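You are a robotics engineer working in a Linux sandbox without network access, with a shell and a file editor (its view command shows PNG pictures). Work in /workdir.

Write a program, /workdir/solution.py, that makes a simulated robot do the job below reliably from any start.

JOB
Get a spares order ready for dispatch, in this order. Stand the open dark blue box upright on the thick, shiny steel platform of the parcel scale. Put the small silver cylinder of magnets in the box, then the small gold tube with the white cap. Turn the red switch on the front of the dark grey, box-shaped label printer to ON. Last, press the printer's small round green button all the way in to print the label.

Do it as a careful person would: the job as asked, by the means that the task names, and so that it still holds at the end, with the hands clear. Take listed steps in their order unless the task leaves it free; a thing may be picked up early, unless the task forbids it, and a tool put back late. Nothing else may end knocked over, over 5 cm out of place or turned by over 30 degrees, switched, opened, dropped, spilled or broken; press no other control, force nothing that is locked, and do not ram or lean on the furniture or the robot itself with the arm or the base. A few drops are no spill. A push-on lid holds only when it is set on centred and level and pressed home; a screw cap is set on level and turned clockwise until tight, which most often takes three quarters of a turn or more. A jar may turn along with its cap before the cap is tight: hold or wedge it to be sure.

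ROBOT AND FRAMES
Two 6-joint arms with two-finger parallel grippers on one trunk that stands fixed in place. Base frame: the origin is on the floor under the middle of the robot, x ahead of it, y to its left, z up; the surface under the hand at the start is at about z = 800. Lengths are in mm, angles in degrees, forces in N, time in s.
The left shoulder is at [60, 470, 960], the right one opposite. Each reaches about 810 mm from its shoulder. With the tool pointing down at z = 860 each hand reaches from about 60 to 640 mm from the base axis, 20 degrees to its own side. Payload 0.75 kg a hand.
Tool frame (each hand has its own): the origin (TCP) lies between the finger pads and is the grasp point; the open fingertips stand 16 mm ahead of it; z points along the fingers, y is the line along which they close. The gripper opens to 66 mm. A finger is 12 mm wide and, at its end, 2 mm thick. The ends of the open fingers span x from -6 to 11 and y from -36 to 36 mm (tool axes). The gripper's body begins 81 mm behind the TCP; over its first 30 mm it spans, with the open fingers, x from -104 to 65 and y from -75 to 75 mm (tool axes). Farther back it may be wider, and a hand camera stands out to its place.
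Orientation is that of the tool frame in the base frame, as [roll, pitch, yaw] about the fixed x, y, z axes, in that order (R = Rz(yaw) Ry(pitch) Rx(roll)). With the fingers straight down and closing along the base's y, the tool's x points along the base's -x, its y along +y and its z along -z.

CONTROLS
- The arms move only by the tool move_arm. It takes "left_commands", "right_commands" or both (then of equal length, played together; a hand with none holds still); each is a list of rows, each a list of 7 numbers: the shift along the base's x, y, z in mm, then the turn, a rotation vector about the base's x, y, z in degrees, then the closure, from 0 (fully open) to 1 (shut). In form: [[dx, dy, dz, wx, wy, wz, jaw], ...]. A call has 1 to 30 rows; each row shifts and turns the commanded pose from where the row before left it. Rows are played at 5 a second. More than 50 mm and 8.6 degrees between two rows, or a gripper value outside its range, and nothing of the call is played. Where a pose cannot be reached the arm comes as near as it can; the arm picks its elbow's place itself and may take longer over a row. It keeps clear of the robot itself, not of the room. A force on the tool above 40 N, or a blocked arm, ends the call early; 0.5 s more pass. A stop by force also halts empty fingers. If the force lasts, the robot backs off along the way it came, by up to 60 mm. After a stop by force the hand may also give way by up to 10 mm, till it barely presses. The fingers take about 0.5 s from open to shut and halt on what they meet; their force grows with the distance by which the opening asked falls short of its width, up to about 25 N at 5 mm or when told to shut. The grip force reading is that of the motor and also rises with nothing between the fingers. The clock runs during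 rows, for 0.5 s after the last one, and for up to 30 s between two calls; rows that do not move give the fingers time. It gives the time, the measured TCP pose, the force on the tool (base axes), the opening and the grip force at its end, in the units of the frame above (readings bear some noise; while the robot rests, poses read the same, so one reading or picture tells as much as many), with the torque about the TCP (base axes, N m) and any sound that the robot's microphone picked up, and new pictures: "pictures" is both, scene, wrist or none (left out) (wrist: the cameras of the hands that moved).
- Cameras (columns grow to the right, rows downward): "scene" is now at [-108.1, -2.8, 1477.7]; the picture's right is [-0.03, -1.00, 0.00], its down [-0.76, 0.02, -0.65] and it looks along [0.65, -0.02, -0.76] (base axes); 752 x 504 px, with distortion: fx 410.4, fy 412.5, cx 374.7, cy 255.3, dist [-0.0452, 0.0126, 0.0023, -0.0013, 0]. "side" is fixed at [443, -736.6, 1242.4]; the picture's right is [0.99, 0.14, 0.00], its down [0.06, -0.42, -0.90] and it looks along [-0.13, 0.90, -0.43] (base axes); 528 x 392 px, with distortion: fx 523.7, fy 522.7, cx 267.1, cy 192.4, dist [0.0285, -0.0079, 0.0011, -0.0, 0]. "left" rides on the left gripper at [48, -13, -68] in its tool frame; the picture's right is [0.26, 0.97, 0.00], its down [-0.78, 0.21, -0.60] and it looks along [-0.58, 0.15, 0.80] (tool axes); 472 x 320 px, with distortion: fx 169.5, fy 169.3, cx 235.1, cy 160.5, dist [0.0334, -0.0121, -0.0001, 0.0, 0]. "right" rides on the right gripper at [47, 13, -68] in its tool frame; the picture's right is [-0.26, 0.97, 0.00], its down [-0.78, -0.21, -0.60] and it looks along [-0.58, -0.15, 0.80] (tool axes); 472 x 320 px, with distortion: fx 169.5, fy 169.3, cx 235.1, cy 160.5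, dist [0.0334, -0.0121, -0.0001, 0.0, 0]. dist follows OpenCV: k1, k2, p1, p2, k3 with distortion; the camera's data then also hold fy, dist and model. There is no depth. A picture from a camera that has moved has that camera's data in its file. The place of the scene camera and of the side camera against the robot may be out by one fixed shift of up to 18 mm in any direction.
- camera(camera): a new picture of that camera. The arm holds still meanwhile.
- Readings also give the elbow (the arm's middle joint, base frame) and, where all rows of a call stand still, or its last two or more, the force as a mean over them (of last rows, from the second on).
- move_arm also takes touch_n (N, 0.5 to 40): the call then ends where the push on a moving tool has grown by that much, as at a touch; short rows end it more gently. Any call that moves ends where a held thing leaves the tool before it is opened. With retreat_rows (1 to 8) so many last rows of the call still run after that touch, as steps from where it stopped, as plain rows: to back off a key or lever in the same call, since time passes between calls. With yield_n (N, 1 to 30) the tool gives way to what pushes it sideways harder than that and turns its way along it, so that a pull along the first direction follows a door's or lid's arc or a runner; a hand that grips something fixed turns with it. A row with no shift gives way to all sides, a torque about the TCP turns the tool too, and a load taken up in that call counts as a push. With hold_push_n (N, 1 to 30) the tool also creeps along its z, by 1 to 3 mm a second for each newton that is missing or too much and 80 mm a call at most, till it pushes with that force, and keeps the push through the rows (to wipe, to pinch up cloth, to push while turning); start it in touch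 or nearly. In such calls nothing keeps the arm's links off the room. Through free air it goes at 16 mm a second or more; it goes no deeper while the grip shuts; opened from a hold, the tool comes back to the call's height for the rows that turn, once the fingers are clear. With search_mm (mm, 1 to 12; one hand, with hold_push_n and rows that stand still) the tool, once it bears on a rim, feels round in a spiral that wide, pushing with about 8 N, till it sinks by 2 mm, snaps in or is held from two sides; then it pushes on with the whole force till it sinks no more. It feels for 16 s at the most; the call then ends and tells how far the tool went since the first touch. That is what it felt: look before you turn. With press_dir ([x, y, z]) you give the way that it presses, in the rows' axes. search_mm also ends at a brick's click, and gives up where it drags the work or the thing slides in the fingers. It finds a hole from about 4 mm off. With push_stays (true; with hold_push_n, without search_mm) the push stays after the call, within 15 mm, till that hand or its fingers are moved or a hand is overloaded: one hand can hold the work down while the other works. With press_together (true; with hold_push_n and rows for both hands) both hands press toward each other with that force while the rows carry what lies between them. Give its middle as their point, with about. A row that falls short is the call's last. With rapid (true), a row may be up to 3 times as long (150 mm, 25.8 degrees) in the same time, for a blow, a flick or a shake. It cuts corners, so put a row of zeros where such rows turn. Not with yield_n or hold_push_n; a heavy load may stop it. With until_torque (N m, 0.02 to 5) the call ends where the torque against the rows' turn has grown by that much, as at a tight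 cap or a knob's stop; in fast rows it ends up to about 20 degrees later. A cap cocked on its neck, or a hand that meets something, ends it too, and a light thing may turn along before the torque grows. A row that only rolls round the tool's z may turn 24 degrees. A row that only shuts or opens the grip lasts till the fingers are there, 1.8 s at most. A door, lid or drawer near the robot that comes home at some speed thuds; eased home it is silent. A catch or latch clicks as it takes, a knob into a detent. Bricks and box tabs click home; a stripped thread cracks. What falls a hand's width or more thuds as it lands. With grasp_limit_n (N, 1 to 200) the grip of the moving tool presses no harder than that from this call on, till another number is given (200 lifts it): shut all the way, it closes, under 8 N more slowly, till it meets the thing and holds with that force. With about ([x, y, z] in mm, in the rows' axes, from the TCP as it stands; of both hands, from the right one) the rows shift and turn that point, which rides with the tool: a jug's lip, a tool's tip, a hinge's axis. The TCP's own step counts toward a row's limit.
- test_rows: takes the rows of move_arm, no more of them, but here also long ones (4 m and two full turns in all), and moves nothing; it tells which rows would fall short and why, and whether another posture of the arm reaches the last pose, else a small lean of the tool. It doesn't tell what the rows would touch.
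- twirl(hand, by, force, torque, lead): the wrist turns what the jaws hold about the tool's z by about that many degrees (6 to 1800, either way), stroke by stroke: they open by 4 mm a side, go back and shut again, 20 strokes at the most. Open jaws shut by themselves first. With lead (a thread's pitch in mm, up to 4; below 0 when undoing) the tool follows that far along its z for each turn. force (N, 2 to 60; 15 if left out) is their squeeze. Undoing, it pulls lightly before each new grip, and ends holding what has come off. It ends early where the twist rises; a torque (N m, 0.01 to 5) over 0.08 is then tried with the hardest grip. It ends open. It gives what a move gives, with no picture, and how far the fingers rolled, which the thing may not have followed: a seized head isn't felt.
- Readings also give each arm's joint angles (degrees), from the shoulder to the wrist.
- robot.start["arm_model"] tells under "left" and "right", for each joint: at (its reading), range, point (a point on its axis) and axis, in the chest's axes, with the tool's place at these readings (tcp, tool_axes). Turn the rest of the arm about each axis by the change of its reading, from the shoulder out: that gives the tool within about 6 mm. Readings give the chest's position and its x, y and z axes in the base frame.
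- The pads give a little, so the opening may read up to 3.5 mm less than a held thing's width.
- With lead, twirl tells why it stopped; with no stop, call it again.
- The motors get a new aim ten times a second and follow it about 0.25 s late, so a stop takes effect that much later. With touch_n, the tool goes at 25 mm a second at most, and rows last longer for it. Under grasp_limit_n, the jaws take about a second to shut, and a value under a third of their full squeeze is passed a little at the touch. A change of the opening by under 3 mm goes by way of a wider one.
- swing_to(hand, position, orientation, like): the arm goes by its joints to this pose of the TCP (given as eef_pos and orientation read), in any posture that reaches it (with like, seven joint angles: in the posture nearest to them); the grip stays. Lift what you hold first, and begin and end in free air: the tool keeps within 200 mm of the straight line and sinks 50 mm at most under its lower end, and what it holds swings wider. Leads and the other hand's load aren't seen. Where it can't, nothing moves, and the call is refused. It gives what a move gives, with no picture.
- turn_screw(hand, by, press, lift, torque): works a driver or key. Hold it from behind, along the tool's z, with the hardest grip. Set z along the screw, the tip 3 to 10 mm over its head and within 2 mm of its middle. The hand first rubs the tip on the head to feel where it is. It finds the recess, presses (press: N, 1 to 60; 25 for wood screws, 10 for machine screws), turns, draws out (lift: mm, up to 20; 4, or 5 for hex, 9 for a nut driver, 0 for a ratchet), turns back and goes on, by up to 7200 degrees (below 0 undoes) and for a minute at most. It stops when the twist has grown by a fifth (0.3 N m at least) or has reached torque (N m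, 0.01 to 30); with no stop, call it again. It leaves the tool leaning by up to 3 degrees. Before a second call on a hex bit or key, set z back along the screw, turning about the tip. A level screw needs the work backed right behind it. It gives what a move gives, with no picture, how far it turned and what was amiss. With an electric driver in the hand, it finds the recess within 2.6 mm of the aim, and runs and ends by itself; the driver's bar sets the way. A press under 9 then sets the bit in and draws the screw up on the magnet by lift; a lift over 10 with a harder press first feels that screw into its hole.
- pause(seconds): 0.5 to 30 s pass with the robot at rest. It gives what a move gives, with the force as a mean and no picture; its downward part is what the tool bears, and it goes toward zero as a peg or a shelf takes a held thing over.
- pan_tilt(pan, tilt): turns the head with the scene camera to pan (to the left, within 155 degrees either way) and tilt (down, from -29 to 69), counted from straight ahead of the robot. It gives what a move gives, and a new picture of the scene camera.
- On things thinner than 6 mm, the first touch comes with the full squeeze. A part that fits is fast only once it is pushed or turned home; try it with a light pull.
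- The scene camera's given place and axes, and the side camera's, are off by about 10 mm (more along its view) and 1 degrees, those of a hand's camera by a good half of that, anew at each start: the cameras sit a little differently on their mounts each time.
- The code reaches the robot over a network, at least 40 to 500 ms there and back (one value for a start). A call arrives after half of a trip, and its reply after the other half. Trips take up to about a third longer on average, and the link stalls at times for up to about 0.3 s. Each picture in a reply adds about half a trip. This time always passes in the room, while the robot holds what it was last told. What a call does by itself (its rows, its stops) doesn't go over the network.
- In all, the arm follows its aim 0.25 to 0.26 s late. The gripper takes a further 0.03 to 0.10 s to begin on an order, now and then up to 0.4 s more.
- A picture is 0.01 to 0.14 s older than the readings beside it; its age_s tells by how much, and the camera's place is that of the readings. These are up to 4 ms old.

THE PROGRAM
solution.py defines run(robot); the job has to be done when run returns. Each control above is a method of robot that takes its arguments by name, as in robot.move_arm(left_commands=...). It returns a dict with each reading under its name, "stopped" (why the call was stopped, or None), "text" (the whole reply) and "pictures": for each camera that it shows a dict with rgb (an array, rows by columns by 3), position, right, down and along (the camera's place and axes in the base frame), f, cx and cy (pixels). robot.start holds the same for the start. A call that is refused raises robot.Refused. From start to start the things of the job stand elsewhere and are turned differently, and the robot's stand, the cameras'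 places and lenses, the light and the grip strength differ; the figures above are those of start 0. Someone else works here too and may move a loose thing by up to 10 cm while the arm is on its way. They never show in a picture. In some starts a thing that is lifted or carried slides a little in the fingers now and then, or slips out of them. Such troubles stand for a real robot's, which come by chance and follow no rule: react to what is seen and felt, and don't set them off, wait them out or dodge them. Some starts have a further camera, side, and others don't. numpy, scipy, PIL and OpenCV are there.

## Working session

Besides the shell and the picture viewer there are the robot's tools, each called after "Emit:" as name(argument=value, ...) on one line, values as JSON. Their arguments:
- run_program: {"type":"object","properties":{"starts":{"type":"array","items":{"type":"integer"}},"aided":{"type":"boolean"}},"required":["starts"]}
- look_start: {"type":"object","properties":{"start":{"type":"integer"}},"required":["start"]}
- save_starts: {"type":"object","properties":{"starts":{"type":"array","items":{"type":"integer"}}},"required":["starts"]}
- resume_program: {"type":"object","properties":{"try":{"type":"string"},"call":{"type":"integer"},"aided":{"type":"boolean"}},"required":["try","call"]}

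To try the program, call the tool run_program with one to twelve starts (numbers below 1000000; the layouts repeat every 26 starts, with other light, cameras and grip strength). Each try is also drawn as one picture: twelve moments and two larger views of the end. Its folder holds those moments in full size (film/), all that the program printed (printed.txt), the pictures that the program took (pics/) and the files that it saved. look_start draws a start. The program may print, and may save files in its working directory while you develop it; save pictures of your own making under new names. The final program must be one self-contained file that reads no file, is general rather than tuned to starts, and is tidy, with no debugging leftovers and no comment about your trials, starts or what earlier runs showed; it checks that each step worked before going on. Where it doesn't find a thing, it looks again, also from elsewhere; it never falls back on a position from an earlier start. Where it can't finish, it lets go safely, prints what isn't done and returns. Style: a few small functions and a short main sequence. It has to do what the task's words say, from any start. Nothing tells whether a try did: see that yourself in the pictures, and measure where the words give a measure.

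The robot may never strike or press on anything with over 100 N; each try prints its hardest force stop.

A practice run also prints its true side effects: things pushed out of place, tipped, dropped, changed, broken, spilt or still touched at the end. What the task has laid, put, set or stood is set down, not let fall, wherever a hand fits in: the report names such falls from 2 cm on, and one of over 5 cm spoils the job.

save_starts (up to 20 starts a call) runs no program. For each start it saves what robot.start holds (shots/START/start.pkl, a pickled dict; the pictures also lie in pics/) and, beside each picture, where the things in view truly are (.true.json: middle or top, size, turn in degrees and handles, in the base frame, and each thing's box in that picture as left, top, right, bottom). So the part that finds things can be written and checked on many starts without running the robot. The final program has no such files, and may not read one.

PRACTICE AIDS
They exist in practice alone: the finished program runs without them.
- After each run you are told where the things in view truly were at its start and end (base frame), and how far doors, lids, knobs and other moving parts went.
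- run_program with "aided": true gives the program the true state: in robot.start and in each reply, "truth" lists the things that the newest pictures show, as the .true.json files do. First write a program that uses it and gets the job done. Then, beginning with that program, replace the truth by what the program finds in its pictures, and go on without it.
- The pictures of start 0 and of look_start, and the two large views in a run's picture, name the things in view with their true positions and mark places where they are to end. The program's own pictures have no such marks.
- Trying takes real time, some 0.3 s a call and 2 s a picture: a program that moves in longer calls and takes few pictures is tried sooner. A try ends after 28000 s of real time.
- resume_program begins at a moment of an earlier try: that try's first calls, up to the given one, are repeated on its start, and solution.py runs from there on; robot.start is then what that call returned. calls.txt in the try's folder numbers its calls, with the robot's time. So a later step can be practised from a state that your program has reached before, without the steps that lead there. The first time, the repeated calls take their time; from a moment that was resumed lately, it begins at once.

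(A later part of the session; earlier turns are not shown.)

View /workdir/dev/m.png

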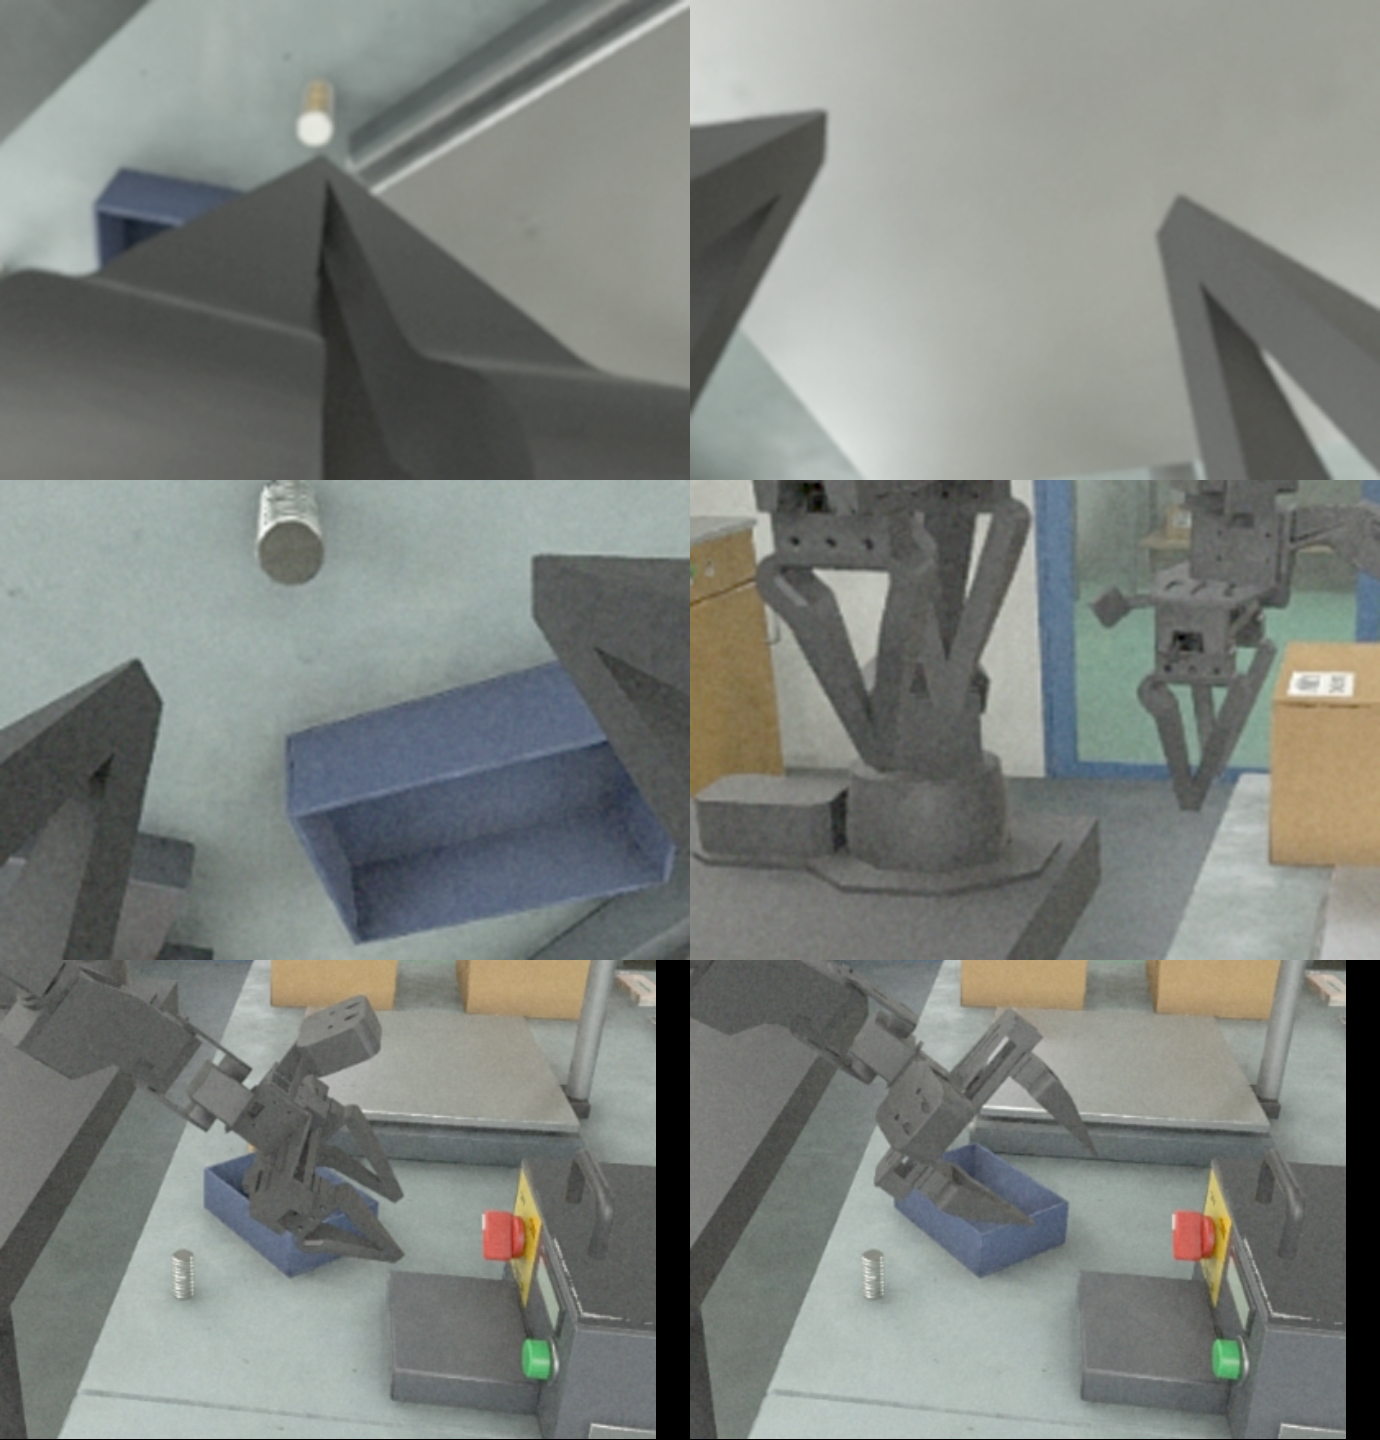

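```bash
cd /workdir; cat > solution.py <<'E'
import numpy as np, pickle, os, sys
from scipy.spatial.transform import Rotation as Rot
from scipy.optimize import least_squares
np.set_printoptions(precision=1,suppress=True)
LOG=[]
OUT=open('out.txt','w')
def pose(r,h): return np.array(r[h+'_eef_pos']),Rot.from_euler('xyz',r[h+'_orientation'],degrees=True)
def down(yaw=0,tilt=0):
    return Rot.from_euler('z',yaw,degrees=True)*Rot.from_euler('y',-tilt,degrees=True)*Rot.from_matrix(np.diag([-1.,1,-1]))
class A:
    def __init__(s,robot,h):
        s.robot=robot;s.h=h;s.p,s.R=pose(robot.start,h);s.jaw=0;s.m=robot.start['arm_model'][h];s.r=robot.start
    def fk(s,q):
        m=s.m;p=np.array(m['tcp']);R=Rot.from_matrix(np.array(m['tool_axes']).T)
        for j in range(6,-1,-1):
            A=Rot.from_rotvec(np.radians(q[j]-m['at'][j])*np.array(m['axis'][j]))
            p=A.apply(p-m['point'][j])+m['point'][j];R=A*R
        return p+[0,0,960],R
    def ik(s,p,R):
        def f(q):
            a,A=s.fk(q);return np.r_[a-p,200*(A*R.inv()).as_rotvec(),q[2]]
        return least_squares(f,s.r[s.h+'_joint angles']).x
    def go(s,p,R=None,pics=None,tag='',step=35,still=1,**k):
        p=np.array(p,float);R=s.R if R is None else R
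        d=p-s.p;w=(R*s.R.inv()).as_rotvec(degrees=True)
        n=int(max(1,np.ceil(np.linalg.norm(d)/step),np.ceil(np.linalg.norm(w)/8)))
        rows=[[*(d/n),*(w/n),s.jaw]]*n+[[0]*6+[s.jaw]]*still
        if pics: k['pictures']=pics
        r=s.r=s.robot.move_arm(**{s.h+'_commands':rows},**k)
        s.p,s.R=p,R
        q,Q=pose(r,s.h)
        with np.printoptions(precision=2): dq=str((s.ik(q,Q)-s.ik(p,R))[[0,1,3,4,5,6]])
        print(tag,p,'err',q-p,'dq',dq,'F',r[s.h+'_force'],r['stopped'] or '',file=OUT,flush=True)
        LOG.append((tag,s.h,r));return r
def run(robot):
    L=A(robot,'left');R=A(robot,'right')
    L.go([300,420,1080])
    R.go([380,-330,900],down(25),tag='a')
    R.go(R.p,tag='wait',still=5)
    R.go(R.p,tag='wait',still=15)
    for d in ([0,0,-3],)*3+([0,0,4],)*6+([3,0,0],)*3+([-3,0,0],)*3+([0,3,0],)*2:
        R.go(R.p+d,tag=str(d))
    R.go([380,-330,850],tag='dn')
    for i in range(14): R.go(R.p+[0,0,-4],tag='dn')
    R.go([380,-330,870],tag='up')
    R.go([380,-330,840],tag='dn')
    r=R.go([380,-330,790],tag='touch',step=3,touch_n=5,still=0)
    print(r['text'][:300],file=OUT)
    R.go(R.p,tag='wait')
    R.go(R.p+[0,0,60],tag='up60')
    R.go(R.p+[0,0,-30],tag='dn30')
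    pickle.dump(LOG,open('log.pkl','wb'))
E
```

```text
(no output)
```

Emit:
run_program(starts=[0], aided=true)

```text
start 0: the program ran to its end; ended at 53 s after 42 calls; force stops 1, the hardest at 51 N; side effects: none; picture: runs/004_start0/film.png
truly, at the start (base frame, mm): box base middle [410.0, -60.0, 822.0], turned 131.0 degrees; parcel scale platform top [550.0, 250.0, 859.0], turned -90.0 degrees; magnet stack middle [332.0, -179.0, 820.0], turned 172.0 degrees; eyelet refill tube middle [362.0, 86.0, 825.0], turned -142.0 degrees; label printer power switch middle [587.0, -168.0, 875.0], turned to 0.0 degrees (shut 0.0, open 90.0); label printer print button middle [590.0, -290.0, 860.0], slid to -0.0 (shut 0.0, open 5.0); parcel scale pan middle [550.0, 250.0, 854.0], slid to 1.2 (shut -2.0, open 10.0); parcel scale middle [578.0, 250.0, 1000.0], turned -90.0 degrees; parcel scale tare button middle [705.0, 150.0, 1159.0], slid to -0.0 (shut 0.0, open 5.0)
truly, at the end (base frame, mm): box base middle [410.0, -60.0, 822.0], turned 131.0 degrees; parcel scale platform top [550.0, 250.0, 859.0], turned -90.0 degrees; magnet stack middle [332.0, -179.0, 820.0], turned 172.0 degrees; eyelet refill tube middle [362.0, 86.0, 825.0], turned -142.0 degrees; label printer power switch middle [587.0, -168.0, 875.0], turned to 0.0 degrees (shut 0.0, open 90.0); label printer print button middle [590.0, -290.0, 860.0], slid to -0.0 (shut 0.0, open 5.0); label printer lid middle [705.0, -220.0, 918.0], turned to -0.0 degrees (shut 0.0, open 100.0); parcel scale pan middle [550.0, 250.0, 854.0], slid to 1.2 (shut -2.0, open 10.0); sample carton middle [430.0, 720.0, 875.0], turned -88.0 degrees; parcel scale middle [578.0, 250.0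, 1000.0], turned -90.0 degrees; parcel scale power switch middle [702.0, 340.0, 1149.0], turned to 0.0 degrees (shut 0.0, open 90.0); dispatch bench labels drawer middle [441.0, 400.0, 681.0], slid to 0.0 (shut 0.0, open 328.0)
truly, parts that move: label printer power switch turns from 0 (shut) to 90 (open) degrees: 0 at the start, 0 to 0 on the way, 0 at the end; label printer print button slides from 0 (shut) to 5 (open) mm: -0 at the start, -0 to -0 on the way, -0 at the end; parcel scale pan slides from -2 (shut) to 10 (open) mm: 1.2 at the start, 1.2 to 1.2 on the way, 1.2 at the end; parcel scale tare button slides from 0 (shut) to 5 (open) mm: -0 at the start, -0 to -0 on the way, -0 at the end; parcel scale power switch turns from 0 (shut) to 90 (open) degrees: 0 at the start, 0 to 0 on the way, 0 at the end; dispatch bench labels drawer slides from 0 (shut) to 328 (open) mm: 0 at the start, 0 to 0 on the way, 0 at the end; label printer lid turns from 0 (shut) to 100 (open) degrees: -0 at the start, -0 to -0 on the way, -0 at the end
```

```bash
cd /workdir; cat $(ls -d runs/* | tail -1)/out.txt
```

```text
 [ 300.  420. 1080.] err [ 3.  -0.7  5.8] dq [-0.65  0.68 -1.67  0.82  1.03 -0.58] F [11.9, -3.7, 5.6] 
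a [ 380. -330.  900.] err [-1.8  0.5  5.4] dq [-0.21 -0.81 -0.1   0.81  0.83 -0.31] F [2.0, 1.8, 6.5] 
wait [ 380. -330.  900.] err [-2.1  0.3  4.9] dq [-0.22 -0.82  0.02  0.81  0.72 -0.32] F [0.8, 0.9, 5.0] 
wait [ 380. -330.  900.] err [-2.4 -0.8  4.2] dq [-0.37 -0.82  0.17  0.81  0.67 -0.47] F [-1.8, -0.4, 3.7] 
[0, 0, -3] [ 380. -330.  897.] err [-1.7 -0.7  5. ] dq [-0.4  -0.84  0.03  0.81  0.73 -0.51] F [2.3, 1.9, 6.4] 
[0, 0, -3] [ 380. -330.  894.] err [-1.6 -0.8  5.4] dq [-0.42 -0.88 -0.01  0.82  0.81 -0.54] F [3.5, 1.9, 6.7] 
[0, 0, -3] [ 380. -330.  891.] err [-1.5 -0.8  5.1] dq [-0.43 -0.9   0.09  0.83  0.63 -0.56] F [2.2, 1.8, 6.9] 
[0, 0, 4] [ 380. -330.  895.] err [-2.4 -1.   1. ] dq [-0.39 -0.46  0.41  0.82  0.17 -0.52] F [-3.0, -1.7, -1.0] 
[0, 0, 4] [ 380. -330.  899.] err [-4.6 -2.1 -2.9] dq [-0.41 -0.07  0.75  0.79  0.14 -0.51] F [-4.8, -1.2, -4.2] 
[0, 0, 4] [ 380. -330.  903.] err [-5.1 -2.3 -5.2] dq [-0.4   0.29  0.78  0.77  0.15 -0.48] F [-5.2, -1.5, -6.5] 
[0, 0, 4] [ 380. -330.  907.] err [-5.6 -2.4 -7.9] dq [-0.43  0.69  0.83  0.86  0.1  -0.65] F [-3.3, -0.1, -8.4] 
[0, 0, 4] [ 380. -330.  911.] err [-5.9 -2.8 -8.6] dq [-0.47  0.79  0.86  0.85  0.18 -0.67] F [-1.7, 0.1, -9.8] 
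[0, 0, 4] [ 380. -330.  915.] err [-6.2 -2.9 -8.5] dq [-0.47  0.7   0.94  0.84  0.18 -0.65] F [-1.1, -0.2, -9.4] 
[3, 0, 0] [ 383. -330.  915.] err [-6.4 -1.9 -6.1] dq [-0.31  0.27  0.97  0.86  0.17 -0.4 ] F [-4.3, -0.3, -7.4] 
[3, 0, 0] [ 386. -330.  915.] err [-5.6 -1.8 -3.1] dq [-0.35 -0.17  0.9   0.87  0.19 -0.45] F [-7.8, -2.7, -5.2] 
[3, 0, 0] [ 389. -330.  915.] err [-4.9 -1.7  0.3] dq [-0.33 -0.71  0.89  0.77  0.15 -0.39] F [-12.7, -3.8, -3.5] 
[-3, 0, 0] [ 386. -330.  915.] err [-1.8 -1.8  0.4] dq [-0.54 -0.24  0.24  0.77  0.33 -0.6 ] F [-0.5, 0.2, 0.4] 
[-3, 0, 0] [ 383. -330.  915.] err [-0.2 -2.3 -1. ] dq [-0.72  0.27 -0.14  0.76  0.49 -0.76] F [8.7, 4.0, 2.7] 
[-3, 0, 0] [ 380. -330.  915.] err [-1.1 -3.  -3.7] dq [-0.82  0.69 -0.09  0.85  0.64 -0.91] F [12.2, 4.4, -0.3] 
[0, 3, 0] [ 380. -327.  915.] err [-2.5 -2.8 -3.9] dq [-0.64  0.49  0.2   0.75  0.52 -0.78] F [7.5, 1.8, -0.1] 
[0, 3, 0] [ 380. -324.  915.] err [-3.8 -3.2 -3.9] dq [-0.61  0.26  0.51  0.77  0.44 -0.76] F [2.4, -0.7, -2.5] 
dn [ 380. -330.  850.] err [-1.3 -0.1  5.6] dq [-0.27 -0.93  0.01  0.77  0.83 -0.56] F [3.2, 2.3, 7.2] 
dn [ 380. -330.  846.] err [-1.4 -1.1  4.6] dq [-0.42 -0.94  0.27  0.79  0.48 -0.73] F [2.8, 1.4, 6.4] 
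dn [ 380. -330.  842.] err [-1.3 -0.8  5.1] dq [-0.38 -0.97  0.21  0.8   0.58 -0.7 ] F [3.4, 1.7, 6.5] 
dn [ 380. -330.  838.] err [-1.1 -0.8  5.7] dq [-0.39 -0.98  0.07  0.8   0.83 -0.72] F [2.7, 3.2, 6.9] 
dn [ 380. -330.  834.] err [-0.3 -0.7  5.1] dq [-0.43 -0.85  0.02  0.81  0.65 -0.78] F [2.4, 1.6, 6.8] 
dn [ 380. -330.  830.] err [-1.1 -1.1  5.2] dq [-0.44 -1.    0.23  0.83  0.59 -0.8 ] F [2.8, 1.2, 6.3] 
dn [ 380. -330.  826.] err [-1.6 -1.2  5. ] dq [-0.42 -1.    0.29  0.83  0.63 -0.69] F [2.5, 2.0, 6.2] 
dn [ 380. -330.  822.] err [-1.3 -1.1  5.4] dq [-0.43 -1.02  0.21  0.84  0.72 -0.81] F [3.3, 1.0, 6.1] 
dn [ 380. -330.  818.] err [-0.7 -1.2  4.6] dq [-0.48 -0.84  0.14  0.85  0.62 -0.88] F [3.5, 1.9, 6.5] 
dn [ 380. -330.  814.] err [-1.5 -1.4  5. ] dq [-0.46 -1.07  0.41  0.87  0.48 -0.78] F [2.4, 2.3, 6.5] 
dn [ 380. -330.  810.] err [-1.5 -1.4  6.7] dq [-0.46 -1.27  0.28  0.87  0.91 -0.79] F [1.6, -0.2, 12.8] 
dn [ 380. -330.  806.] err [-1.1 -1.5 10.6] dq [-0.44 -1.84  0.17  0.73  1.49 -0.27] F [-1.6, -1.8, 22.3] 
dn [ 380. -330.  802.] err [-0.5 -1.7 14.4] dq [-0.51 -2.43  0.11  0.74  1.93 -0.15] F [-4.3, -1.3, 33.4] 
dn [ 380. -330.  798.] err [-0.5 -1.6 18.5] dq [-0.5  -3.14  0.16  0.74  2.38  0.57] F [0.7, 1.5, 4.8] stopped in row 2 (right hand): the force on the tool passed its limit at 51 N (the readings are from after the stop); the commanded pose is now the measured one
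dn [ 380. -330.  794.] err [-0.5 -1.5 22.6] dq [-0.48 -3.75  0.05  0.73  3.1   0.58] F [-1.1, 0.9, 11.3] 
up [ 380. -330.  870.] err [-3.9 -2.2  9.8] dq [-0.42 -1.47 -0.2   0.71  2.28  0.28] F [-0.6, -0.2, -8.9] 
dn [ 380. -330.  840.] err [ 1.7 -0.3 23.9] dq [-0.45 -3.49 -0.65  0.67  2.75  0.23] F [2.7, 2.3, 6.0] 
touch [ 380. -330.  790.] err [ 2.2 -0.6 26.4] dq [-0.47 -4.36  0.04  0.62  2.82  0.27] F [2.2, -0.2, 4.4] stopped in row 17 (right hand): the force on the tool changed by as much as was asked; the commanded pose now lies on the row's line, as far along as the tool got
t: 49.7
left_eef_pos: [300.2, 420.7, 1086.5]
left_orientation: [-179.7, -0.6, -180.0]
left_force: [-0.6, 0.1, -0.4]
left_ft_torque: [-0.11, -0.11, 0.01]
left_width: 65.9
left_grip_force: 0.0
left_joint angles: [11.3, -21.0, 0.0, 106.2, 0.4, 95.4, 11.3]
left_elbow: [9.2, 480.0, 1260.9]
right_eef_pos:
wait [ 380. -330.  790.] err [ 2.2 -0.6 26.4] dq [-0.47 -4.36  0.04  0.62  2.82  0.27] F [2.3, 2.0, 3.2] 
up60 [ 380. -330.  850.] err [-0.5 -1.  16.9] dq [-0.46 -2.33 -0.65  0.76  2.7   0.08] F [-2.8, -0.7, -9.6] 
dn30 [ 380. -330.  820.] err [ 5.   1.  31.3] dq [-0.47 -4.58 -0.85  0.71  3.14  0.15] F [3.9, 1.6, 6.7] 
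```

```bash
cd /workdir; cat > solution.py <<'E'
import numpy as np, pickle, itertools
from scipy.spatial.transform import Rotation as Rot
np.set_printoptions(precision=1,suppress=True,linewidth=200)
LOG=[]
OUT=open('out.txt','w')
def log(*a): print(*a,file=OUT,flush=True)
TABLE=800.; UP=np.array([0,0,1.])
def turn(axes,a): return Rot.from_euler(axes,a,degrees=True)
def tool(yaw=0,tilt=0): return turn('yz',[180-tilt,yaw])
def wrap(a): return (a+180)%360-180
class Arm:
    def __init__(s,robot,side):
        s.robot,s.side,s.jaw=robot,side,0
        s.model=robot.start['arm_model'][side]
        s.shoulder=np.add(robot.start['chest position'],s.model['point'][1])
        s.read(robot.start);s.aim=(s.pos,s.rot)
    def read(s,r):
        s.r=r;s.pos=np.array(r[s.side+'_eef_pos']);s.rot=turn('xyz',r[s.side+'_orientation'])
        s.joints=np.array(r[s.side+'_joint angles']);s.width=r[s.side+'_width'];s.force=np.array(r[s.side+'_force'])
    def jacobian(s):
        m=s.model;R=Rot.identity();t=np.zeros(3);ax=[];pt=[]
        for a,p,d in zip(np.array(m['axis']),np.array(m['point']),s.joints-m['at']):
            if a.any():
                ax.append(R.apply(a));pt.append(R.apply(p)+t)
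                R=R*Rot.from_rotvec(a*d,degrees=True);t=pt[-1]-R.apply(p)
        return np.c_[np.radians(np.cross(ax,R.apply(m['tcp'])+t-pt)),ax].T
    def gap(s,pos,rot): return np.r_[pos-s.pos,(rot*s.rot.inv()).as_rotvec(degrees=True)]
    def play(s,rows,**k):
        for i in range(0,len(rows),30):
            part=rows[i:i+30]
            r=s.robot.move_arm(**{s.side+'_commands':[[*map(float,x),s.jaw] for x in part]},**k)
            s.read(r)
            for x in part: s.aim=(s.aim[0]+x[:3],Rot.from_rotvec(x[3:],degrees=True)*s.aim[1])
            extra={k:v for k,v in r.items() if k not in s.robot.start and 'allow' not in k}
            if extra: log('   extra',extra)
            if r['stopped']:
                s.aim=(s.pos,s.rot);log('   stopped',r['stopped'],s.pos,s.force,s.width);return r['stopped']
    def move(s,pos,rot=None,tol=None,step=25,**k):
        rot=s.goal if rot is None else rot;s.goal=rot;pos=np.array(pos,float)
        errs=[]
        for i in range(6):
            gap=s.gap(pos,rot);J=s.jacobian();lag=s.gap(*s.aim)
            need,lead=np.linalg.solve(J,np.c_[gap,lag]).T
            sg=np.sign(need)
            lead=np.where(abs(need)>.1,sg*np.clip(sg*lead,.6,1.5),lead)
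            if np.linalg.norm(gap[:3])>130 or np.linalg.norm(gap[3:])>20: lead*=0
            n=int(np.ceil(max(np.linalg.norm(gap[:3])/step,np.linalg.norm(gap[3:])/6,1)))
            st=s.play([J@lead-lag]+[gap/n]*n,**k)
            if st: return st
            e=np.linalg.norm(pos-s.pos);errs.append(round(float(e),1))
            if tol is None or e<tol: break
        log(s.side,pos,errs,'rot',s.gap(pos,rot)[3:],'lag',np.linalg.solve(s.jacobian(),s.gap(*s.aim)),'F',s.force,'w',s.width)
    def grip(s,width,**k):
        s.jaw=1-width/66;s.play([np.zeros(6)]*3,**k);log(s.side,'grip',width,s.width,s.r[s.side+'_grip_force'],s.force,s.pos)
    def look(s,tag):
        r=s.robot.camera(camera=s.side);LOG.append((tag,s.side,{**s.r,**r}));return r
    def bearing(s,p): return np.degrees(np.arctan2(p[1]-s.shoulder[1],p[0]-s.shoulder[0]))
    def reaches(s,p,rot): return np.linalg.norm(p-rot.apply([0,0,200])-s.shoulder)<590
    def park(s):
        s.move([280,s.shoulder[1]*.9,1060],tool(0))
def survey(robot,tag):
    r=robot.camera(camera='scene');LOG.append((tag,'scene',r))
    return {t['name']:t for t in r['truth']}
def box_grasp(arm,c,yaw,others):
    best=None
    for k,sl,flip,tilt in itertools.product(range(4),(0,-.2,.2,-.4,.4),(90,-90),(0,10,20,30)):
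        half,length=((70,50),(50,70))[k%2]
        a=yaw+90*k;p=c+turn('z',a).apply([half-1,sl*length,30]);rot=tool(a+flip,tilt)
        rel=abs(wrap(a+flip-arm.bearing(p)))
        if rel>100 or not arm.reaches(p+90*UP,rot): continue
        cost=tilt+abs(sl*length)+half*.5+rel*.1+sum(3*max(0,70-np.linalg.norm(p[:2]-o[:2])) for o in others)
        if best is None or cost<best[0]: best=(cost,p,a+flip,tilt,k)
    return best
def foot(t): return np.array([*t['centre'][:2],t['foot_top_z'][0]])
def set_down(arm,p,rot,width):
    arm.move(p+20*UP,rot,step=12)
    arm.move(p-12*UP,rot,step=3,touch_n=4)
    log('down at',arm.pos-p)
    arm.grip(width)
    arm.look('released')
    arm.move(arm.pos+75*UP,step=12)
    arm.grip(66)
    arm.look('after')
def run(robot):
  try:
    LOG.append(('start','',robot.start))
    L,R=Arm(robot,'left'),Arm(robot,'right')
    for a in (L,R): a.park();a.look('park')
    robot.pan_tilt(pan=0,tilt=50)
    for _ in range(4):
        T=survey(robot,'box');b=T['box base'];c=foot(b);pl=np.array(T['parcel scale platform']['top'])
        if c[2]>850: break
        others=[foot(T[n]) for n in('magnet stack','eyelet refill tube') if n in T]
        arm=L;g=box_grasp(L,c,b['yaw'],others)
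        if g is None: arm=R;g=box_grasp(R,c,b['yaw'],others)
        log('box grasp',arm.side,g)
        _,p,yaw,tilt,k=g;rot=tool(yaw,tilt)
        arm.move(p+90*UP,rot);r=arm.look('box far')
        if np.linalg.norm(foot({t['name']:t for t in r['truth']}['box base'])-c)>5: log('MOVED');arm.park();continue
        arm.move(p+45*UP,rot,tol=2);arm.look('box near')
        arm.grip(36)
        arm.move(p,rot,tol=2,step=10);arm.look('box at')
        arm.grip(0);arm.look('box held')
        off=turn('z',-yaw).apply(p-c)
        if arm is L: goal,y2=pl+[-40,0,0],(0,-90)[k%2];h=90
        else: goal,y2=np.array([pl[0]-170,-40,800]),yaw;h=65
        q=goal+turn('z',y2).apply(off)
        if not (arm.move(p+h*UP,step=12) or arm.look('box lifted') is None or arm.move([*q[:2],p[2]+h],tool(y2,tilt),step=20)):
            set_down(arm,q,tool(y2,tilt),30)
        else: arm.grip(66);arm.move(arm.pos+50*UP)
        arm.park()
    for name,dy in(('magnet stack',-28),('eyelet refill tube',28)):
        for _ in range(5):
            T=survey(robot,name)
            if name not in T: break
            c=foot(T[name]);H=T[name]['size'][2]
            if c[2]>850: break
            p=c+(H-15)*UP
            arm=L if L.reaches(p+70*UP,tool(L.bearing(p),15)) else R
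            rot=tool(arm.bearing(p),15 if arm is L else 10)
            arm.move(p+80*UP,rot);r=arm.look(name+' far')
            if np.linalg.norm(foot({t['name']:t for t in r['truth']}[name])-c)>5: log('MOVED');arm.park();continue
            arm.move(p+40*UP,rot,tol=2);arm.look(name+' near')
            arm.move(p,rot,tol=1.5,step=10);arm.look(name+' at')
            arm.grip(0);arm.look(name+' held')
            if arm is L:
                q=foot(T['box base'])+[0,dy,3+H-15];r2=tool(-90,15);z=q[2]+65
            else: q=np.array([max(pl[0]-210,300),-30,p[2]]);r2=tool(R.bearing(q),10);z=q[2]+30
            if arm.width>8 and not (arm.move([*p[:2],z],step=15) or arm.move([*q[:2],z],r2,tol=3,step=20)):
                arm.look(name+' over')
                set_down(arm,q,r2,36)
            else: arm.grip(66);arm.move(arm.pos+70*UP)
            arm.park()
    T=survey(robot,'printer')
    sw=np.array(T['label printer power switch']['handles'][0]);bt=np.array(T['label printer print button']['handles'][0])
    r0=turn('x',-45)*tool(0,60);r1=turn('x',50)*tool(0,60)
    R.move(sw+[-100,-50,50],tool(0,45));R.look('panel')
    R.move(sw+[-60,0,10],r0,tol=3);R.look('switch far')
    R.move(sw+[-35,0,0],r0,tol=1.5);R.look('switch near')
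    R.grip(36)
    R.move(sw+[-5,0,0],r0,tol=1.5,step=8);R.look('switch at')
    R.grip(0);R.look('switch held')
    for a in(-22,0,22,45,52):
        R.move(sw+[-5,0,0],turn('x',a)*tool(0,60));r=R.look('switch turn');log(R.r['right_ft_torque'],R.joints,[t['now'] for t in r['truth'] if t['name']=='label printer power switch'])
    R.grip(36)
    R.move(sw+[-45,0,0],step=10);R.grip(66);R.look('switch after')
    rb=tool(0,60)
    R.move(bt+[-70,0,25],rb,tol=3);R.look('button far')
    R.move(bt+[-35,0,8],rb,tol=1.5);R.look('button near')
    R.grip(0);R.look('button shut')
    R.move(bt+[-20,0,8],rb,tol=1.5)
    for i in range(14):
        if R.play([np.array([2,0,0,0,0,0.])]): break
        log('press',R.pos-bt,R.force,[t['now'] for t in R.r['truth'] if 'print button' in t['name']])
        if R.force[0]<-30: break
    R.look('pressed')
    R.move(bt+[-70,0,25],step=10);R.grip(66);R.look('printed')
    R.park();survey(robot,'end')
  finally:
    pickle.dump(LOG,open('log.pkl','wb'))
E
```

```text
(no output)
```

Emit:
run_program(starts=[0], aided=true)

```text
start 0: the program crashed; ended at 193 s after 162 calls; force stops 1, the hardest at 44 N; side effects: printer power is still touched; picture: runs/005_start0/film.png
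truly, at the start (base frame, mm): box base middle [410.0, -60.0, 822.0], turned 131.0 degrees; parcel scale platform top [550.0, 250.0, 859.0], turned -90.0 degrees; magnet stack middle [332.0, -179.0, 820.0], turned 172.0 degrees; eyelet refill tube middle [362.0, 86.0, 825.0], turned -142.0 degrees; label printer power switch middle [587.0, -168.0, 875.0], turned to 0.0 degrees (shut 0.0, open 90.0); label printer print button middle [590.0, -290.0, 860.0], slid to -0.0 (shut 0.0, open 5.0); parcel scale pan middle [550.0, 250.0, 854.0], slid to 1.2 (shut -2.0, open 10.0); parcel scale middle [578.0, 250.0, 1000.0], turned -90.0 degrees; parcel scale tare button middle [705.0, 150.0, 1159.0], slid to -0.0 (shut 0.0, open 5.0)
truly, at the end (base frame, mm): box base middle [515.0, 254.0, 883.0], turned -91.0 degrees; parcel scale platform top [551.0, 248.0, 859.0], turned -90.0 degrees; magnet stack middle [517.0, 225.0, 883.0], turned 159.0 degrees; eyelet refill tube middle [514.0, 276.0, 888.0], turned -160.0 degrees; label printer power switch middle [587.0, -168.0, 875.0], turned to 76.5 degrees (shut 0.0, open 90.0); label printer print button middle [590.0, -290.0, 860.0], slid to -0.0 (shut 0.0, open 5.0); label printer lid middle [705.0, -220.0, 918.0], turned to -0.0 degrees (shut 0.0, open 100.0); parcel scale pan middle [551.0, 248.0, 854.0], slid to 1.4 (shut -2.0, open 10.0); sample carton middle [430.0, 720.0, 875.0], turned -88.0 degrees; parcel scale middle [578.0, 249.0, 1000.0], turned -90.0 degrees; label roll middle [870.0, -440.0, 832.0], turned -86.0 degrees; dispatch bench labels drawer middle [441.0, 400.0, 681.0], slid to 0.0 (shut 0.0, open 328.0); parcel scale power switch middle [702.0, 340.0, 1149.0], turned to 0.0 degrees (shut 0.0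, open 90.0); parcel scale tare button middle [706.0, 150.0, 1159.0], slid to -0.0 (shut 0.0, open 5.0)
truly, parts that move: label printer power switch turns from 0 (shut) to 90 (open) degrees: 0 at the start, 0 to 76.5 on the way, 76.5 at the end; label printer print button slides from 0 (shut) to 5 (open) mm: -0 at the start, -0 to -0 on the way, -0 at the end; parcel scale pan slides from -2 (shut) to 10 (open) mm: 1.2 at the start, 1.2 to 2.4 on the way, 1.4 at the end; parcel scale tare button slides from 0 (shut) to 5 (open) mm: -0 at the start, -0 to -0 on the way, -0 at the end; dispatch bench labels drawer slides from 0 (shut) to 328 (open) mm: 0 at the start, 0 to 0 on the way, 0 at the end; parcel scale power switch turns from 0 (shut) to 90 (open) degrees: 0 at the start, 0 to 0 on the way, 0 at the end; label printer lid turns from 0 (shut) to 100 (open) degrees: -0 at the start, -0 to -0 on the way, -0 at the end
Traceback (most recent call last):
  File "solution.py", line 144, in run
    R.move(sw+[-5,0,0],turn('x',a)*tool(0,60));r=R.look('switch turn');log(R.r['right_ft_torque'],R.joints,[t['now'] for t in r['truth'] if t['name']=='label printer power switch'])
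    ~~~~~~^^^^^^^^^^^^^^^^^^^^^^^^^^^^^^^^^^^^
  File "solution.py", line 48, in move
    st=s.play([J@lead-lag]+[gap/n]*n,**k)
  File "solution.py", line 31, in play
    r=s.robot.move_arm(**{s.side+'_commands':[[*map(float,x),s.jaw] for x in part]},**k)
Refused: row 1 steps farther than a row can; nothing moved
```

```bash
cd /workdir; cat $(ls -d runs/* | tail -1)/out.txt | sed 's/  */ /g' | cut -c1-170
```

```text
left [ 280. 423. 1060.] [6.6] rot [0.6 0.1 0. ] lag [ 0.1 -0.5 1.4 -0.6 -0.7 0.1] F [11.1 -3.1 5.1] w 65.9
right [ 280. -423. 1060.] [2.8] rot [-0.2 -0.6 -0.1] lag [ 0.2 -0.5 0.9 -0.3 -0.9 0.3] F [8.5 3.1 7.6] w 65.9
box grasp left (np.float64(43.15221743431756), array([364.7, -7.9, 830. ]), 221.0, 0, 0)
left [364.7 -7.9 920. ] [3.4] rot [-1. -1.6 -0.7] lag [ 0.4 -2.3 5. -0.9 -4.4 -0.4] F [-15.4 24.2 -5.9] w 65.9
left [364.7 -7.9 875. ] [4.9, 3.9, 7.7, 6.5, 5.3, 8.3] rot [-1.6 -1.1 -0.1] lag [ 0.1 -3.1 3.9 -1.1 -4.2 0. ] F [ 10.8 -15.9 1.2] w 65.9
 extra {'left_mean force': [10.51, -16.99, 1.01], 'right_mean force': [4.98, 1.88, 1.71]}
left grip 36 35.9 0.0 [ 10.8 -16.1 1.3] [369.8 -2.1 871. ]
left [364.7 -7.9 830. ] [12.9, 8.7, 9.3, 12.1, 10.2, 11.4] rot [-1.9 -1.1 0.1] lag [ 0.1 -3.1 3.1 -0.8 -3.7 0.2] F [ 14.1 -22.1 -1.5] w 35.9
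 extra {'left_mean force': [15.87, -24.69, -0.82], 'right_mean force': [3.87, 1.12, 0.64]}
left grip 0 2.1 25.4 [ 15. -23.8 -0.4] [369.3 0.2 821.3]
left [364.7 -7.9 920. ] [3.7] rot [-2. -1.2 -0.1] lag [ 0.5 -6.3 9.1 -0.9 -6.6 0. ] F [ 0.6 1.9 -5. ] w 1.9
left [510. 181. 920.] [17.4] rot [-0.6 -1.7 0.3] lag [-0.2 -1.3 -1. -0.4 0.5 0.2] F [ 17.1 -11.3 -2.6] w 1.9
left [510. 181. 909.] [10.9] rot [-0.3 -0.7 -0.8] lag [ 0. -1.3 -0.9 -0.7 0.3 0.5] F [ 21.3 -15. 0.1] w 1.9
 extra {'stopped in row 1 (left hand)': "the force on the tool changed by as much as was asked; the commanded pose now lies on the row's line, as far along as the tool go
 stopped stopped in row 1 (left hand): the force on the tool changed by as much as was asked; the commanded pose now lies on the row's line, as far along as the tool got 
down at [-0.7 7.1 9.1]
 extra {'left_mean force': [13.61, -8.43, 2.38], 'right_mean force': [-2.31, -1.02, -2.67]}
left grip 30 29.8 0.1 [13.7 -8.9 2.9] [508.4 188.4 896.4]
left [508.4 188.4 971.4] [6.2] rot [-1.1 -0.4 0.9] lag [-0.1 -1.6 0.1 0.2 0. 0.1] F [-0.4 -0.5 -7. ] w 29.8
 extra {'left_mean force': [2.74, -1.43, -6.39], 'right_mean force': [-2.18, -0.62, -1.87]}
left grip 66 65.9 0.1 [ 5.3 -1.6 -5.8] [510.7 188.7 967.3]
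left [ 280. 423. 1060.] [11.1] rot [0.2 0.5 0.6] lag [-0.9 -0.5 2.2 -0.1 -1.2 -0.3] F [ 9.9 -3.2 3.5] w 65.9
right [ 332. -179. 905.] [7.4] rot [ 0.3 -1.1 0.4] lag [ 0.4 0.8 -0.8 -0.7 -1. 0.4] F [-7.9 -9.1 0.5] w 65.9
right [ 332. -179. 865.] [3.2, 3.2, 5.6, 1.8] rot [-0.2 -0.1 0.2] lag [ 0.4 -1. -0.6 -1.2 -0.6 0.9] F [ 2.6 4.1 -5.9] w 65.9
right [ 332. -179. 825.] [5.2, 4.9, 1.5, 2.9, 6.9, 3.0] rot [-0. -0.5 -0.3] lag [ 0.5 -1.2 -0.9 -1.4 -0.6 1.5] F [ 0.4 0.7 -6.5] w 65.9
 extra {'left_mean force': [6.52, -1.66, 1.13], 'right_mean force': [-0.01, 0.34, -3.23]}
right grip 0 16.6 24.8 [ 1.3 0.9 -1.8] [ 330.7 -179. 824. ]
right [ 332. -179. 855.] [4.5] rot [ 1. -0.5 0.2] lag [ 0.6 -1.4 -0.9 -0.8 -0.1 0.9] F [ -0.3 -1.6 -10.8] w 16.6
right [340. -30. 855.] [8.0, 2.7] rot [ 0.4 -0.5 -0.2] lag [ 0.5 0.5 -1.4 -0.9 0.1 0.8] F [ -8.8 -16.2 -0.8] w 16.6
right [340. -30. 845.] [10.8] rot [ 0.8 -0.5 0.7] lag [ 0.1 0.4 -0.4 -0.9 -0.4 0.8] F [1.5 4.6 5.1] w 16.6
 extra {'stopped in row 5 (right hand)': "the force on the tool changed by as much as was asked; the commanded pose now lies on the row's line, as far along as the tool g
 stopped stopped in row 5 (right hand): the force on the tool changed by as much as was asked; the commanded pose now lies on the row's line, as far along as the tool got
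down at [ -2.7 -11. -1.4]
 extra {'left_mean force': [-2.41, 1.24, -2.4], 'right_mean force': [2.91, 5.5, -1.19]}
right grip 36 35.7 0.1 [ 5. 7.4 -0.6] [336.6 -41.8 823.5]
right [336.6 -41.8 898.5] [7.2] rot [ 1.1 -1.1 0.3] lag [-0. -1.5 -0.1 0.1 -0.5 -0. ] F [-1.7 -1. -9.1] w 35.7
 extra {'left_mean force': [-1.88, 0.8, -1.75], 'right_mean force': [2.86, 5.13, -5.77]}
right grip 66 65.5 0.0 [ 3.5 6.9 -4.6] [339.2 -44.2 895.2]
right [ 280. -423. 1060.] [4.7] rot [ 0.3 -0.4 -0.1] lag [-0.8 -0.7 1.2 0.2 -0.9 -0.7] F [ 0.7 1.1 -8.9] w 65.5
left [332. -35. 905.] [5.3] rot [ 0.3 -0.3 0.2] lag [ 0.1 0.5 0. -0.5 -0.5 0.4] F [-9.8 17.2 -2.2] w 65.9
left [332. -35. 865.] [1.0] rot [-0.3 -0.1 0.4] lag [ 0.1 0.4 1.1 -0.6 -1.2 1.1] F [ 1.5 -3.1 5.6] w 65.9
left [332. -35. 825.] [2.3, 4.3, 5.1, 4.9, 6.5, 3.7] rot [-0.1 0.3 0.8] lag [-0.2 -1.6 0.8 -0.5 -0.9 0.6] F [ 9.5 -17.7 -2.5] w 65.9
 extra {'left_mean force': [8.52, -16.69, -1.25], 'right_mean force': [3.24, 1.3, -2.02]}
left grip 0 16.6 25.4 [ 7.2 -15.7 0.2] [335.2 -33. 822.8]
left [332. -35. 953.] [22.9] rot [-2. -1.3 0.7] lag [ 0. -2.6 0.5 -0.3 -0.3 0.7] F [ 1.2 0. -9.5] w 16.6
left [515. 228. 953.] [7.2, 3.4, 5.5, 7.1, 8.9, 9.9] rot [ 0.7 0.8 -0.4] lag [-0. -1.8 1.1 -1.2 -2. 0.6] F [-6. 2.2 -5.1] w 16.6
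left [515. 228. 908.] [8.2] rot [ 1.2 -1. 1. ] lag [ 0.3 0.5 0.8 -0.9 -1.8 0.3] F [ 2.6 -0.2 5.1] w 16.6
 extra {'stopped in row 11 (left hand)': "the force on the tool changed by as much as was asked; the commanded pose now lies on the row's line, as far along as the tool g
 stopped stopped in row 11 (left hand): the force on the tool changed by as much as was asked; the commanded pose now lies on the row's line, as far along as the tool got
down at [ 0.5 0.6 -4.1]
 extra {'left_mean force': [1.62, -0.35, -1.17], 'right_mean force': [-2.6, -0.85, -2.14]}
left grip 36 35.7 0.1 [ 3.3 -2. -0.1] [515.3 229.5 883.3]
left [515.3 229.5 958.3] [8.8] rot [-1.6 -1.7 -0.1] lag [-0. -2.2 0.8 0.4 -1. -0.8] F [ 2.3 0.4 -9.1] w 35.7
 extra {'left_mean force': [9.65, -3.84, -3.66], 'right_mean force': [-2.21, -0.56, -1.58]}
left grip 66 65.5 0.0 [12. -5.5 -2. ] [514.6 226.5 952.6]
left [ 280. 423. 1060.] [8.7] rot [-0.8 -0.9 0.1] lag [-1. -1.6 2.6 0.6 -2.1 -0.8] F [10.5 -4. 4.5] w 65.5
left [362. 86. 915.] [8.8] rot [-1.5 -0.5 -0.9] lag [-0.1 0.6 0.6 0.9 -2.7 -1.2] F [-8.5 11.4 0.5] w 65.5
left [362. 86. 875.] [4.3, 3.0, 6.9, 6.6, 1.0] rot [-0.3 -0.5 -0.7] lag [-0.6 -0.8 1.2 1.4 -2.5 -2.1] F [ 7.3 -10.6 0.8] w 65.5
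 extra {'stops so far': '1, the hardest at 44 N', 'stopped in row 3 (left hand)': 'the force on the tool passed its limit at 44 N (the readings are from after the stop); 
 stopped stopped in row 3 (left hand): the force on the tool passed its limit at 44 N (the readings are from after the stop); the commanded pose is now the measured one [
 extra {'left_mean force': [-0.03, -0.22, 0.98], 'right_mean force': [-0.87, -0.21, -0.23], 'stops so far': '1, the hardest at 44 N'}
left grip 0 14.9 24.8 [0.6 0.2 0.9] [362. 86.2 855. ]
 extra {'stops so far': '1, the hardest at 44 N'}
left [362. 86. 963.] [9.4] rot [-0.6 -0.5 0.1] lag [-0.1 -1.8 -0.1 0.3 0.5 0.2] F [ 0.6 -1.4 -8.4] w 14.9
 extra {'stops so far': '1, the hardest at 44 N'}
 extra {'stops so far': '1, the hardest at 44 N'}
 extra {'stops so far': '1, the hardest at 44 N'}
left [514. 284. 963.] [4.6, 5.1, 2.0] rot [-0. -0.1 0.4] lag [ 0.5 -1.2 2.3 -1.1 -2.1 0.8] F [ 7. -0.8 5.2] w 14.7
 extra {'stops so far': '1, the hardest at 44 N'}
left [514. 284. 918.] [7.9] rot [ 1.5 -0.8 0.8] lag [ 0.3 -0.1 1.8 -1.1 -1.8 0.4] F [ 7.8 -1.7 11.5] w 14.7
 extra {'stops so far': '1, the hardest at 44 N', 'stopped in row 2 (left hand)': "the force on the tool changed by as much as was asked; the commanded pose now lies on t
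 stopped stopped in row 2 (left hand): the force on the tool changed by as much as was asked; the commanded pose now lies on the row's line, as far along as the tool got 
down at [ 0.2 -7.1 17.4]
 extra {'left_mean force': [9.89, -2.7, 3.27], 'right_mean force': [-0.84, -0.16, -0.01], 'stops so far': '1, the hardest at 44 N'}
left grip 36 35.7 0.0 [ 8.9 -1.6 3.1] [514.2 276.9 915.4]
 extra {'stops so far': '1, the hardest at 44 N'}
left [514.2 276.9 990.4] [9.5] rot [-1.1 -1. 0.2] lag [-0. -1.9 0.1 0.3 0.2 -0.2] F [ 1.4 0.2 -8.2] w 35.7
 extra {'left_mean force': [3.83, -0.56, -6.14], 'right_mean force': [-0.79, -0.2, -0.05], 'stops so far': '1, the hardest at 44 N'}
left grip 66 65.7 0.1 [ 4.9 -1.1 -5.5] [515.7 273.2 982.6]
 extra {'stops so far': '1, the hardest at 44 N'}
left [ 280. 423. 1060.] [7.9] rot [-1.3 -0.6 0.6] lag [-1.3 -1.8 2.2 1.1 -1.3 -0.6] F [11.5 -3.4 4.5] w 65.7
 extra {'stops so far': '1, the hardest at 44 N'}
right [ 479. -218. 925.] [8.5] rot [ 0.9 -0.3 0.9] lag [-0. 1. -0. -1.5 -1.8 1.7] F [-9.8 -8.1 0.9] w 65.5
 extra {'stops so far': '1, the hardest at 44 N'}
 extra {'stops so far': '1, the hardest at 44 N'}
 extra {'stops so far': '1, the hardest at 44 N'}
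 extra {'stops so far': '1, the hardest at 44 N'}
 extra {'stops so far': '1, the hardest at 44 N'}
 extra {'stops so far': '1, the hardest at 44 N'}
right [ 519. -168. 885.] [5.2, 3.1, 7.6, 3.1, 4.4, 4.7] rot [ 0.5 -0.1 -1.1] lag [ 0.3 -1.2 0. 0.2 -0.1 0.8] F [10.4 13.9 -6.8] w 65.5
 extra {'stops so far': '1, the hardest at 44 N'}
 extra {'stops so far': '1, the hardest at 44 N'}
 extra {'stops so far': '1, the hardest at 44 N'}
 extra {'stops so far': '1, the hardest at 44 N'}
 extra {'stops so far': '1, the hardest at 44 N'}
 extra {'stops so far': '1, the hardest at 44 N'}
right [ 544. -168. 875.] [4.5, 5.0, 4.1, 3.1, 5.1, 3.1] rot [-0.2 -0.1 0.3] lag [ 0.2 -1.2 -0.4 0. 0.2 1.3] F [-0.7 -3.6 -5.1] w 65.5
 extra {'left_mean force': [5.7, -1.53, 0.3], 'right_mean force': [0.38, -1.57, -5.63], 'stops so far': '1, the hardest at 44 N'}
right grip 36 35.7 0.0 [-0.1 -2.8 -6.7] [ 541.7 -165.4 875.2]
 extra {'stops so far': '1, the hardest at 44 N'}
 extra {'stops so far': '1, the hardest at 44 N'}
 extra {'stops so far': '1, the hardest at 44 N'}
 extra {'stops so far': '1, the hardest at 44 N'}
 extra {'stops so far': '1, the hardest at 44 N'}
 extra {'stops so far': '1, the hardest at 44 N'}
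right [ 574. -168. 875.] [4.4, 3.8, 4.2, 4.1, 3.9, 4.9] rot [-0.7 -0.1 -0.4] lag [ 0.3 -0.9 -0.3 0.3 -0.1 1. ] F [-1.5 -3.4 -2.5] w 35.7
 extra {'left_mean force': [4.25, -1.18, 0.02], 'right_mean force': [-9.56, -10.54, 0.09], 'stops so far': '1, the hardest at 44 N'}
right grip 0 11.5 25.3 [-11.7 -12.7 1.4] [ 573.6 -170.2 876.1]
 extra {'stops so far': '1, the hardest at 44 N'}
right [ 574. -168. 875.] [2.3] rot [1.7 0.1 0.8] lag [-0.2 -0.7 1. -0.6 -1.7 1.5] F [5. 8.1 1.5] w 10.3
[-0.1, 0.05, -0.35] [ 45. 41.5 0. 85.2 -83.1 50.1 89.5] [28.7]
 extra {'stops so far': '1, the hardest at 44 N'}
right [ 574. -168. 875.] [2.3] rot [ 1.9 -0.2 0.3] lag [-0.1 -0.7 1.3 -2.1 -1.1 3.5] F [9.5 9.4 0.1] w 10.3
[-0.15, -0.12, -0.23] [ 41.7 36.8 0. 92.4 -90.8 36.2 113.9] [49.5]
 extra {'stops so far': '1, the hardest at 44 N'}
right [ 574. -168. 875.] [4.8] rot [1.7 0.3 0. ] lag [-0.5 -0.7 1.7 -3.7 -0.5 5. ] F [20.8 16. 0.2] w 10.5
[-0.12, -0.31, -0.13] [ 38.3 34.4 0. 98.7 -116.3 26.7 155.4] [70.6]
 extra {'right hand out of reach, approached as far as the arm can': 'row 4 (row 4: joint 6 at its end (1 is at the shoulder); short by 2.0 mm and 5.0 degrees)', 'stops s
right [ 574. -168. 875.] [7.1] rot [18.3 0.8 -0.8] lag [ -3.2 -0.9 5.8 -31.9 0.2 45.4] F [ 7.8 8.4 -0.2] w 10.3
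[-0.44, -0.83, 0.1] [ 37.2 34.2 0. 100.4 -129.3 25.6 172.1] [76.5]
```

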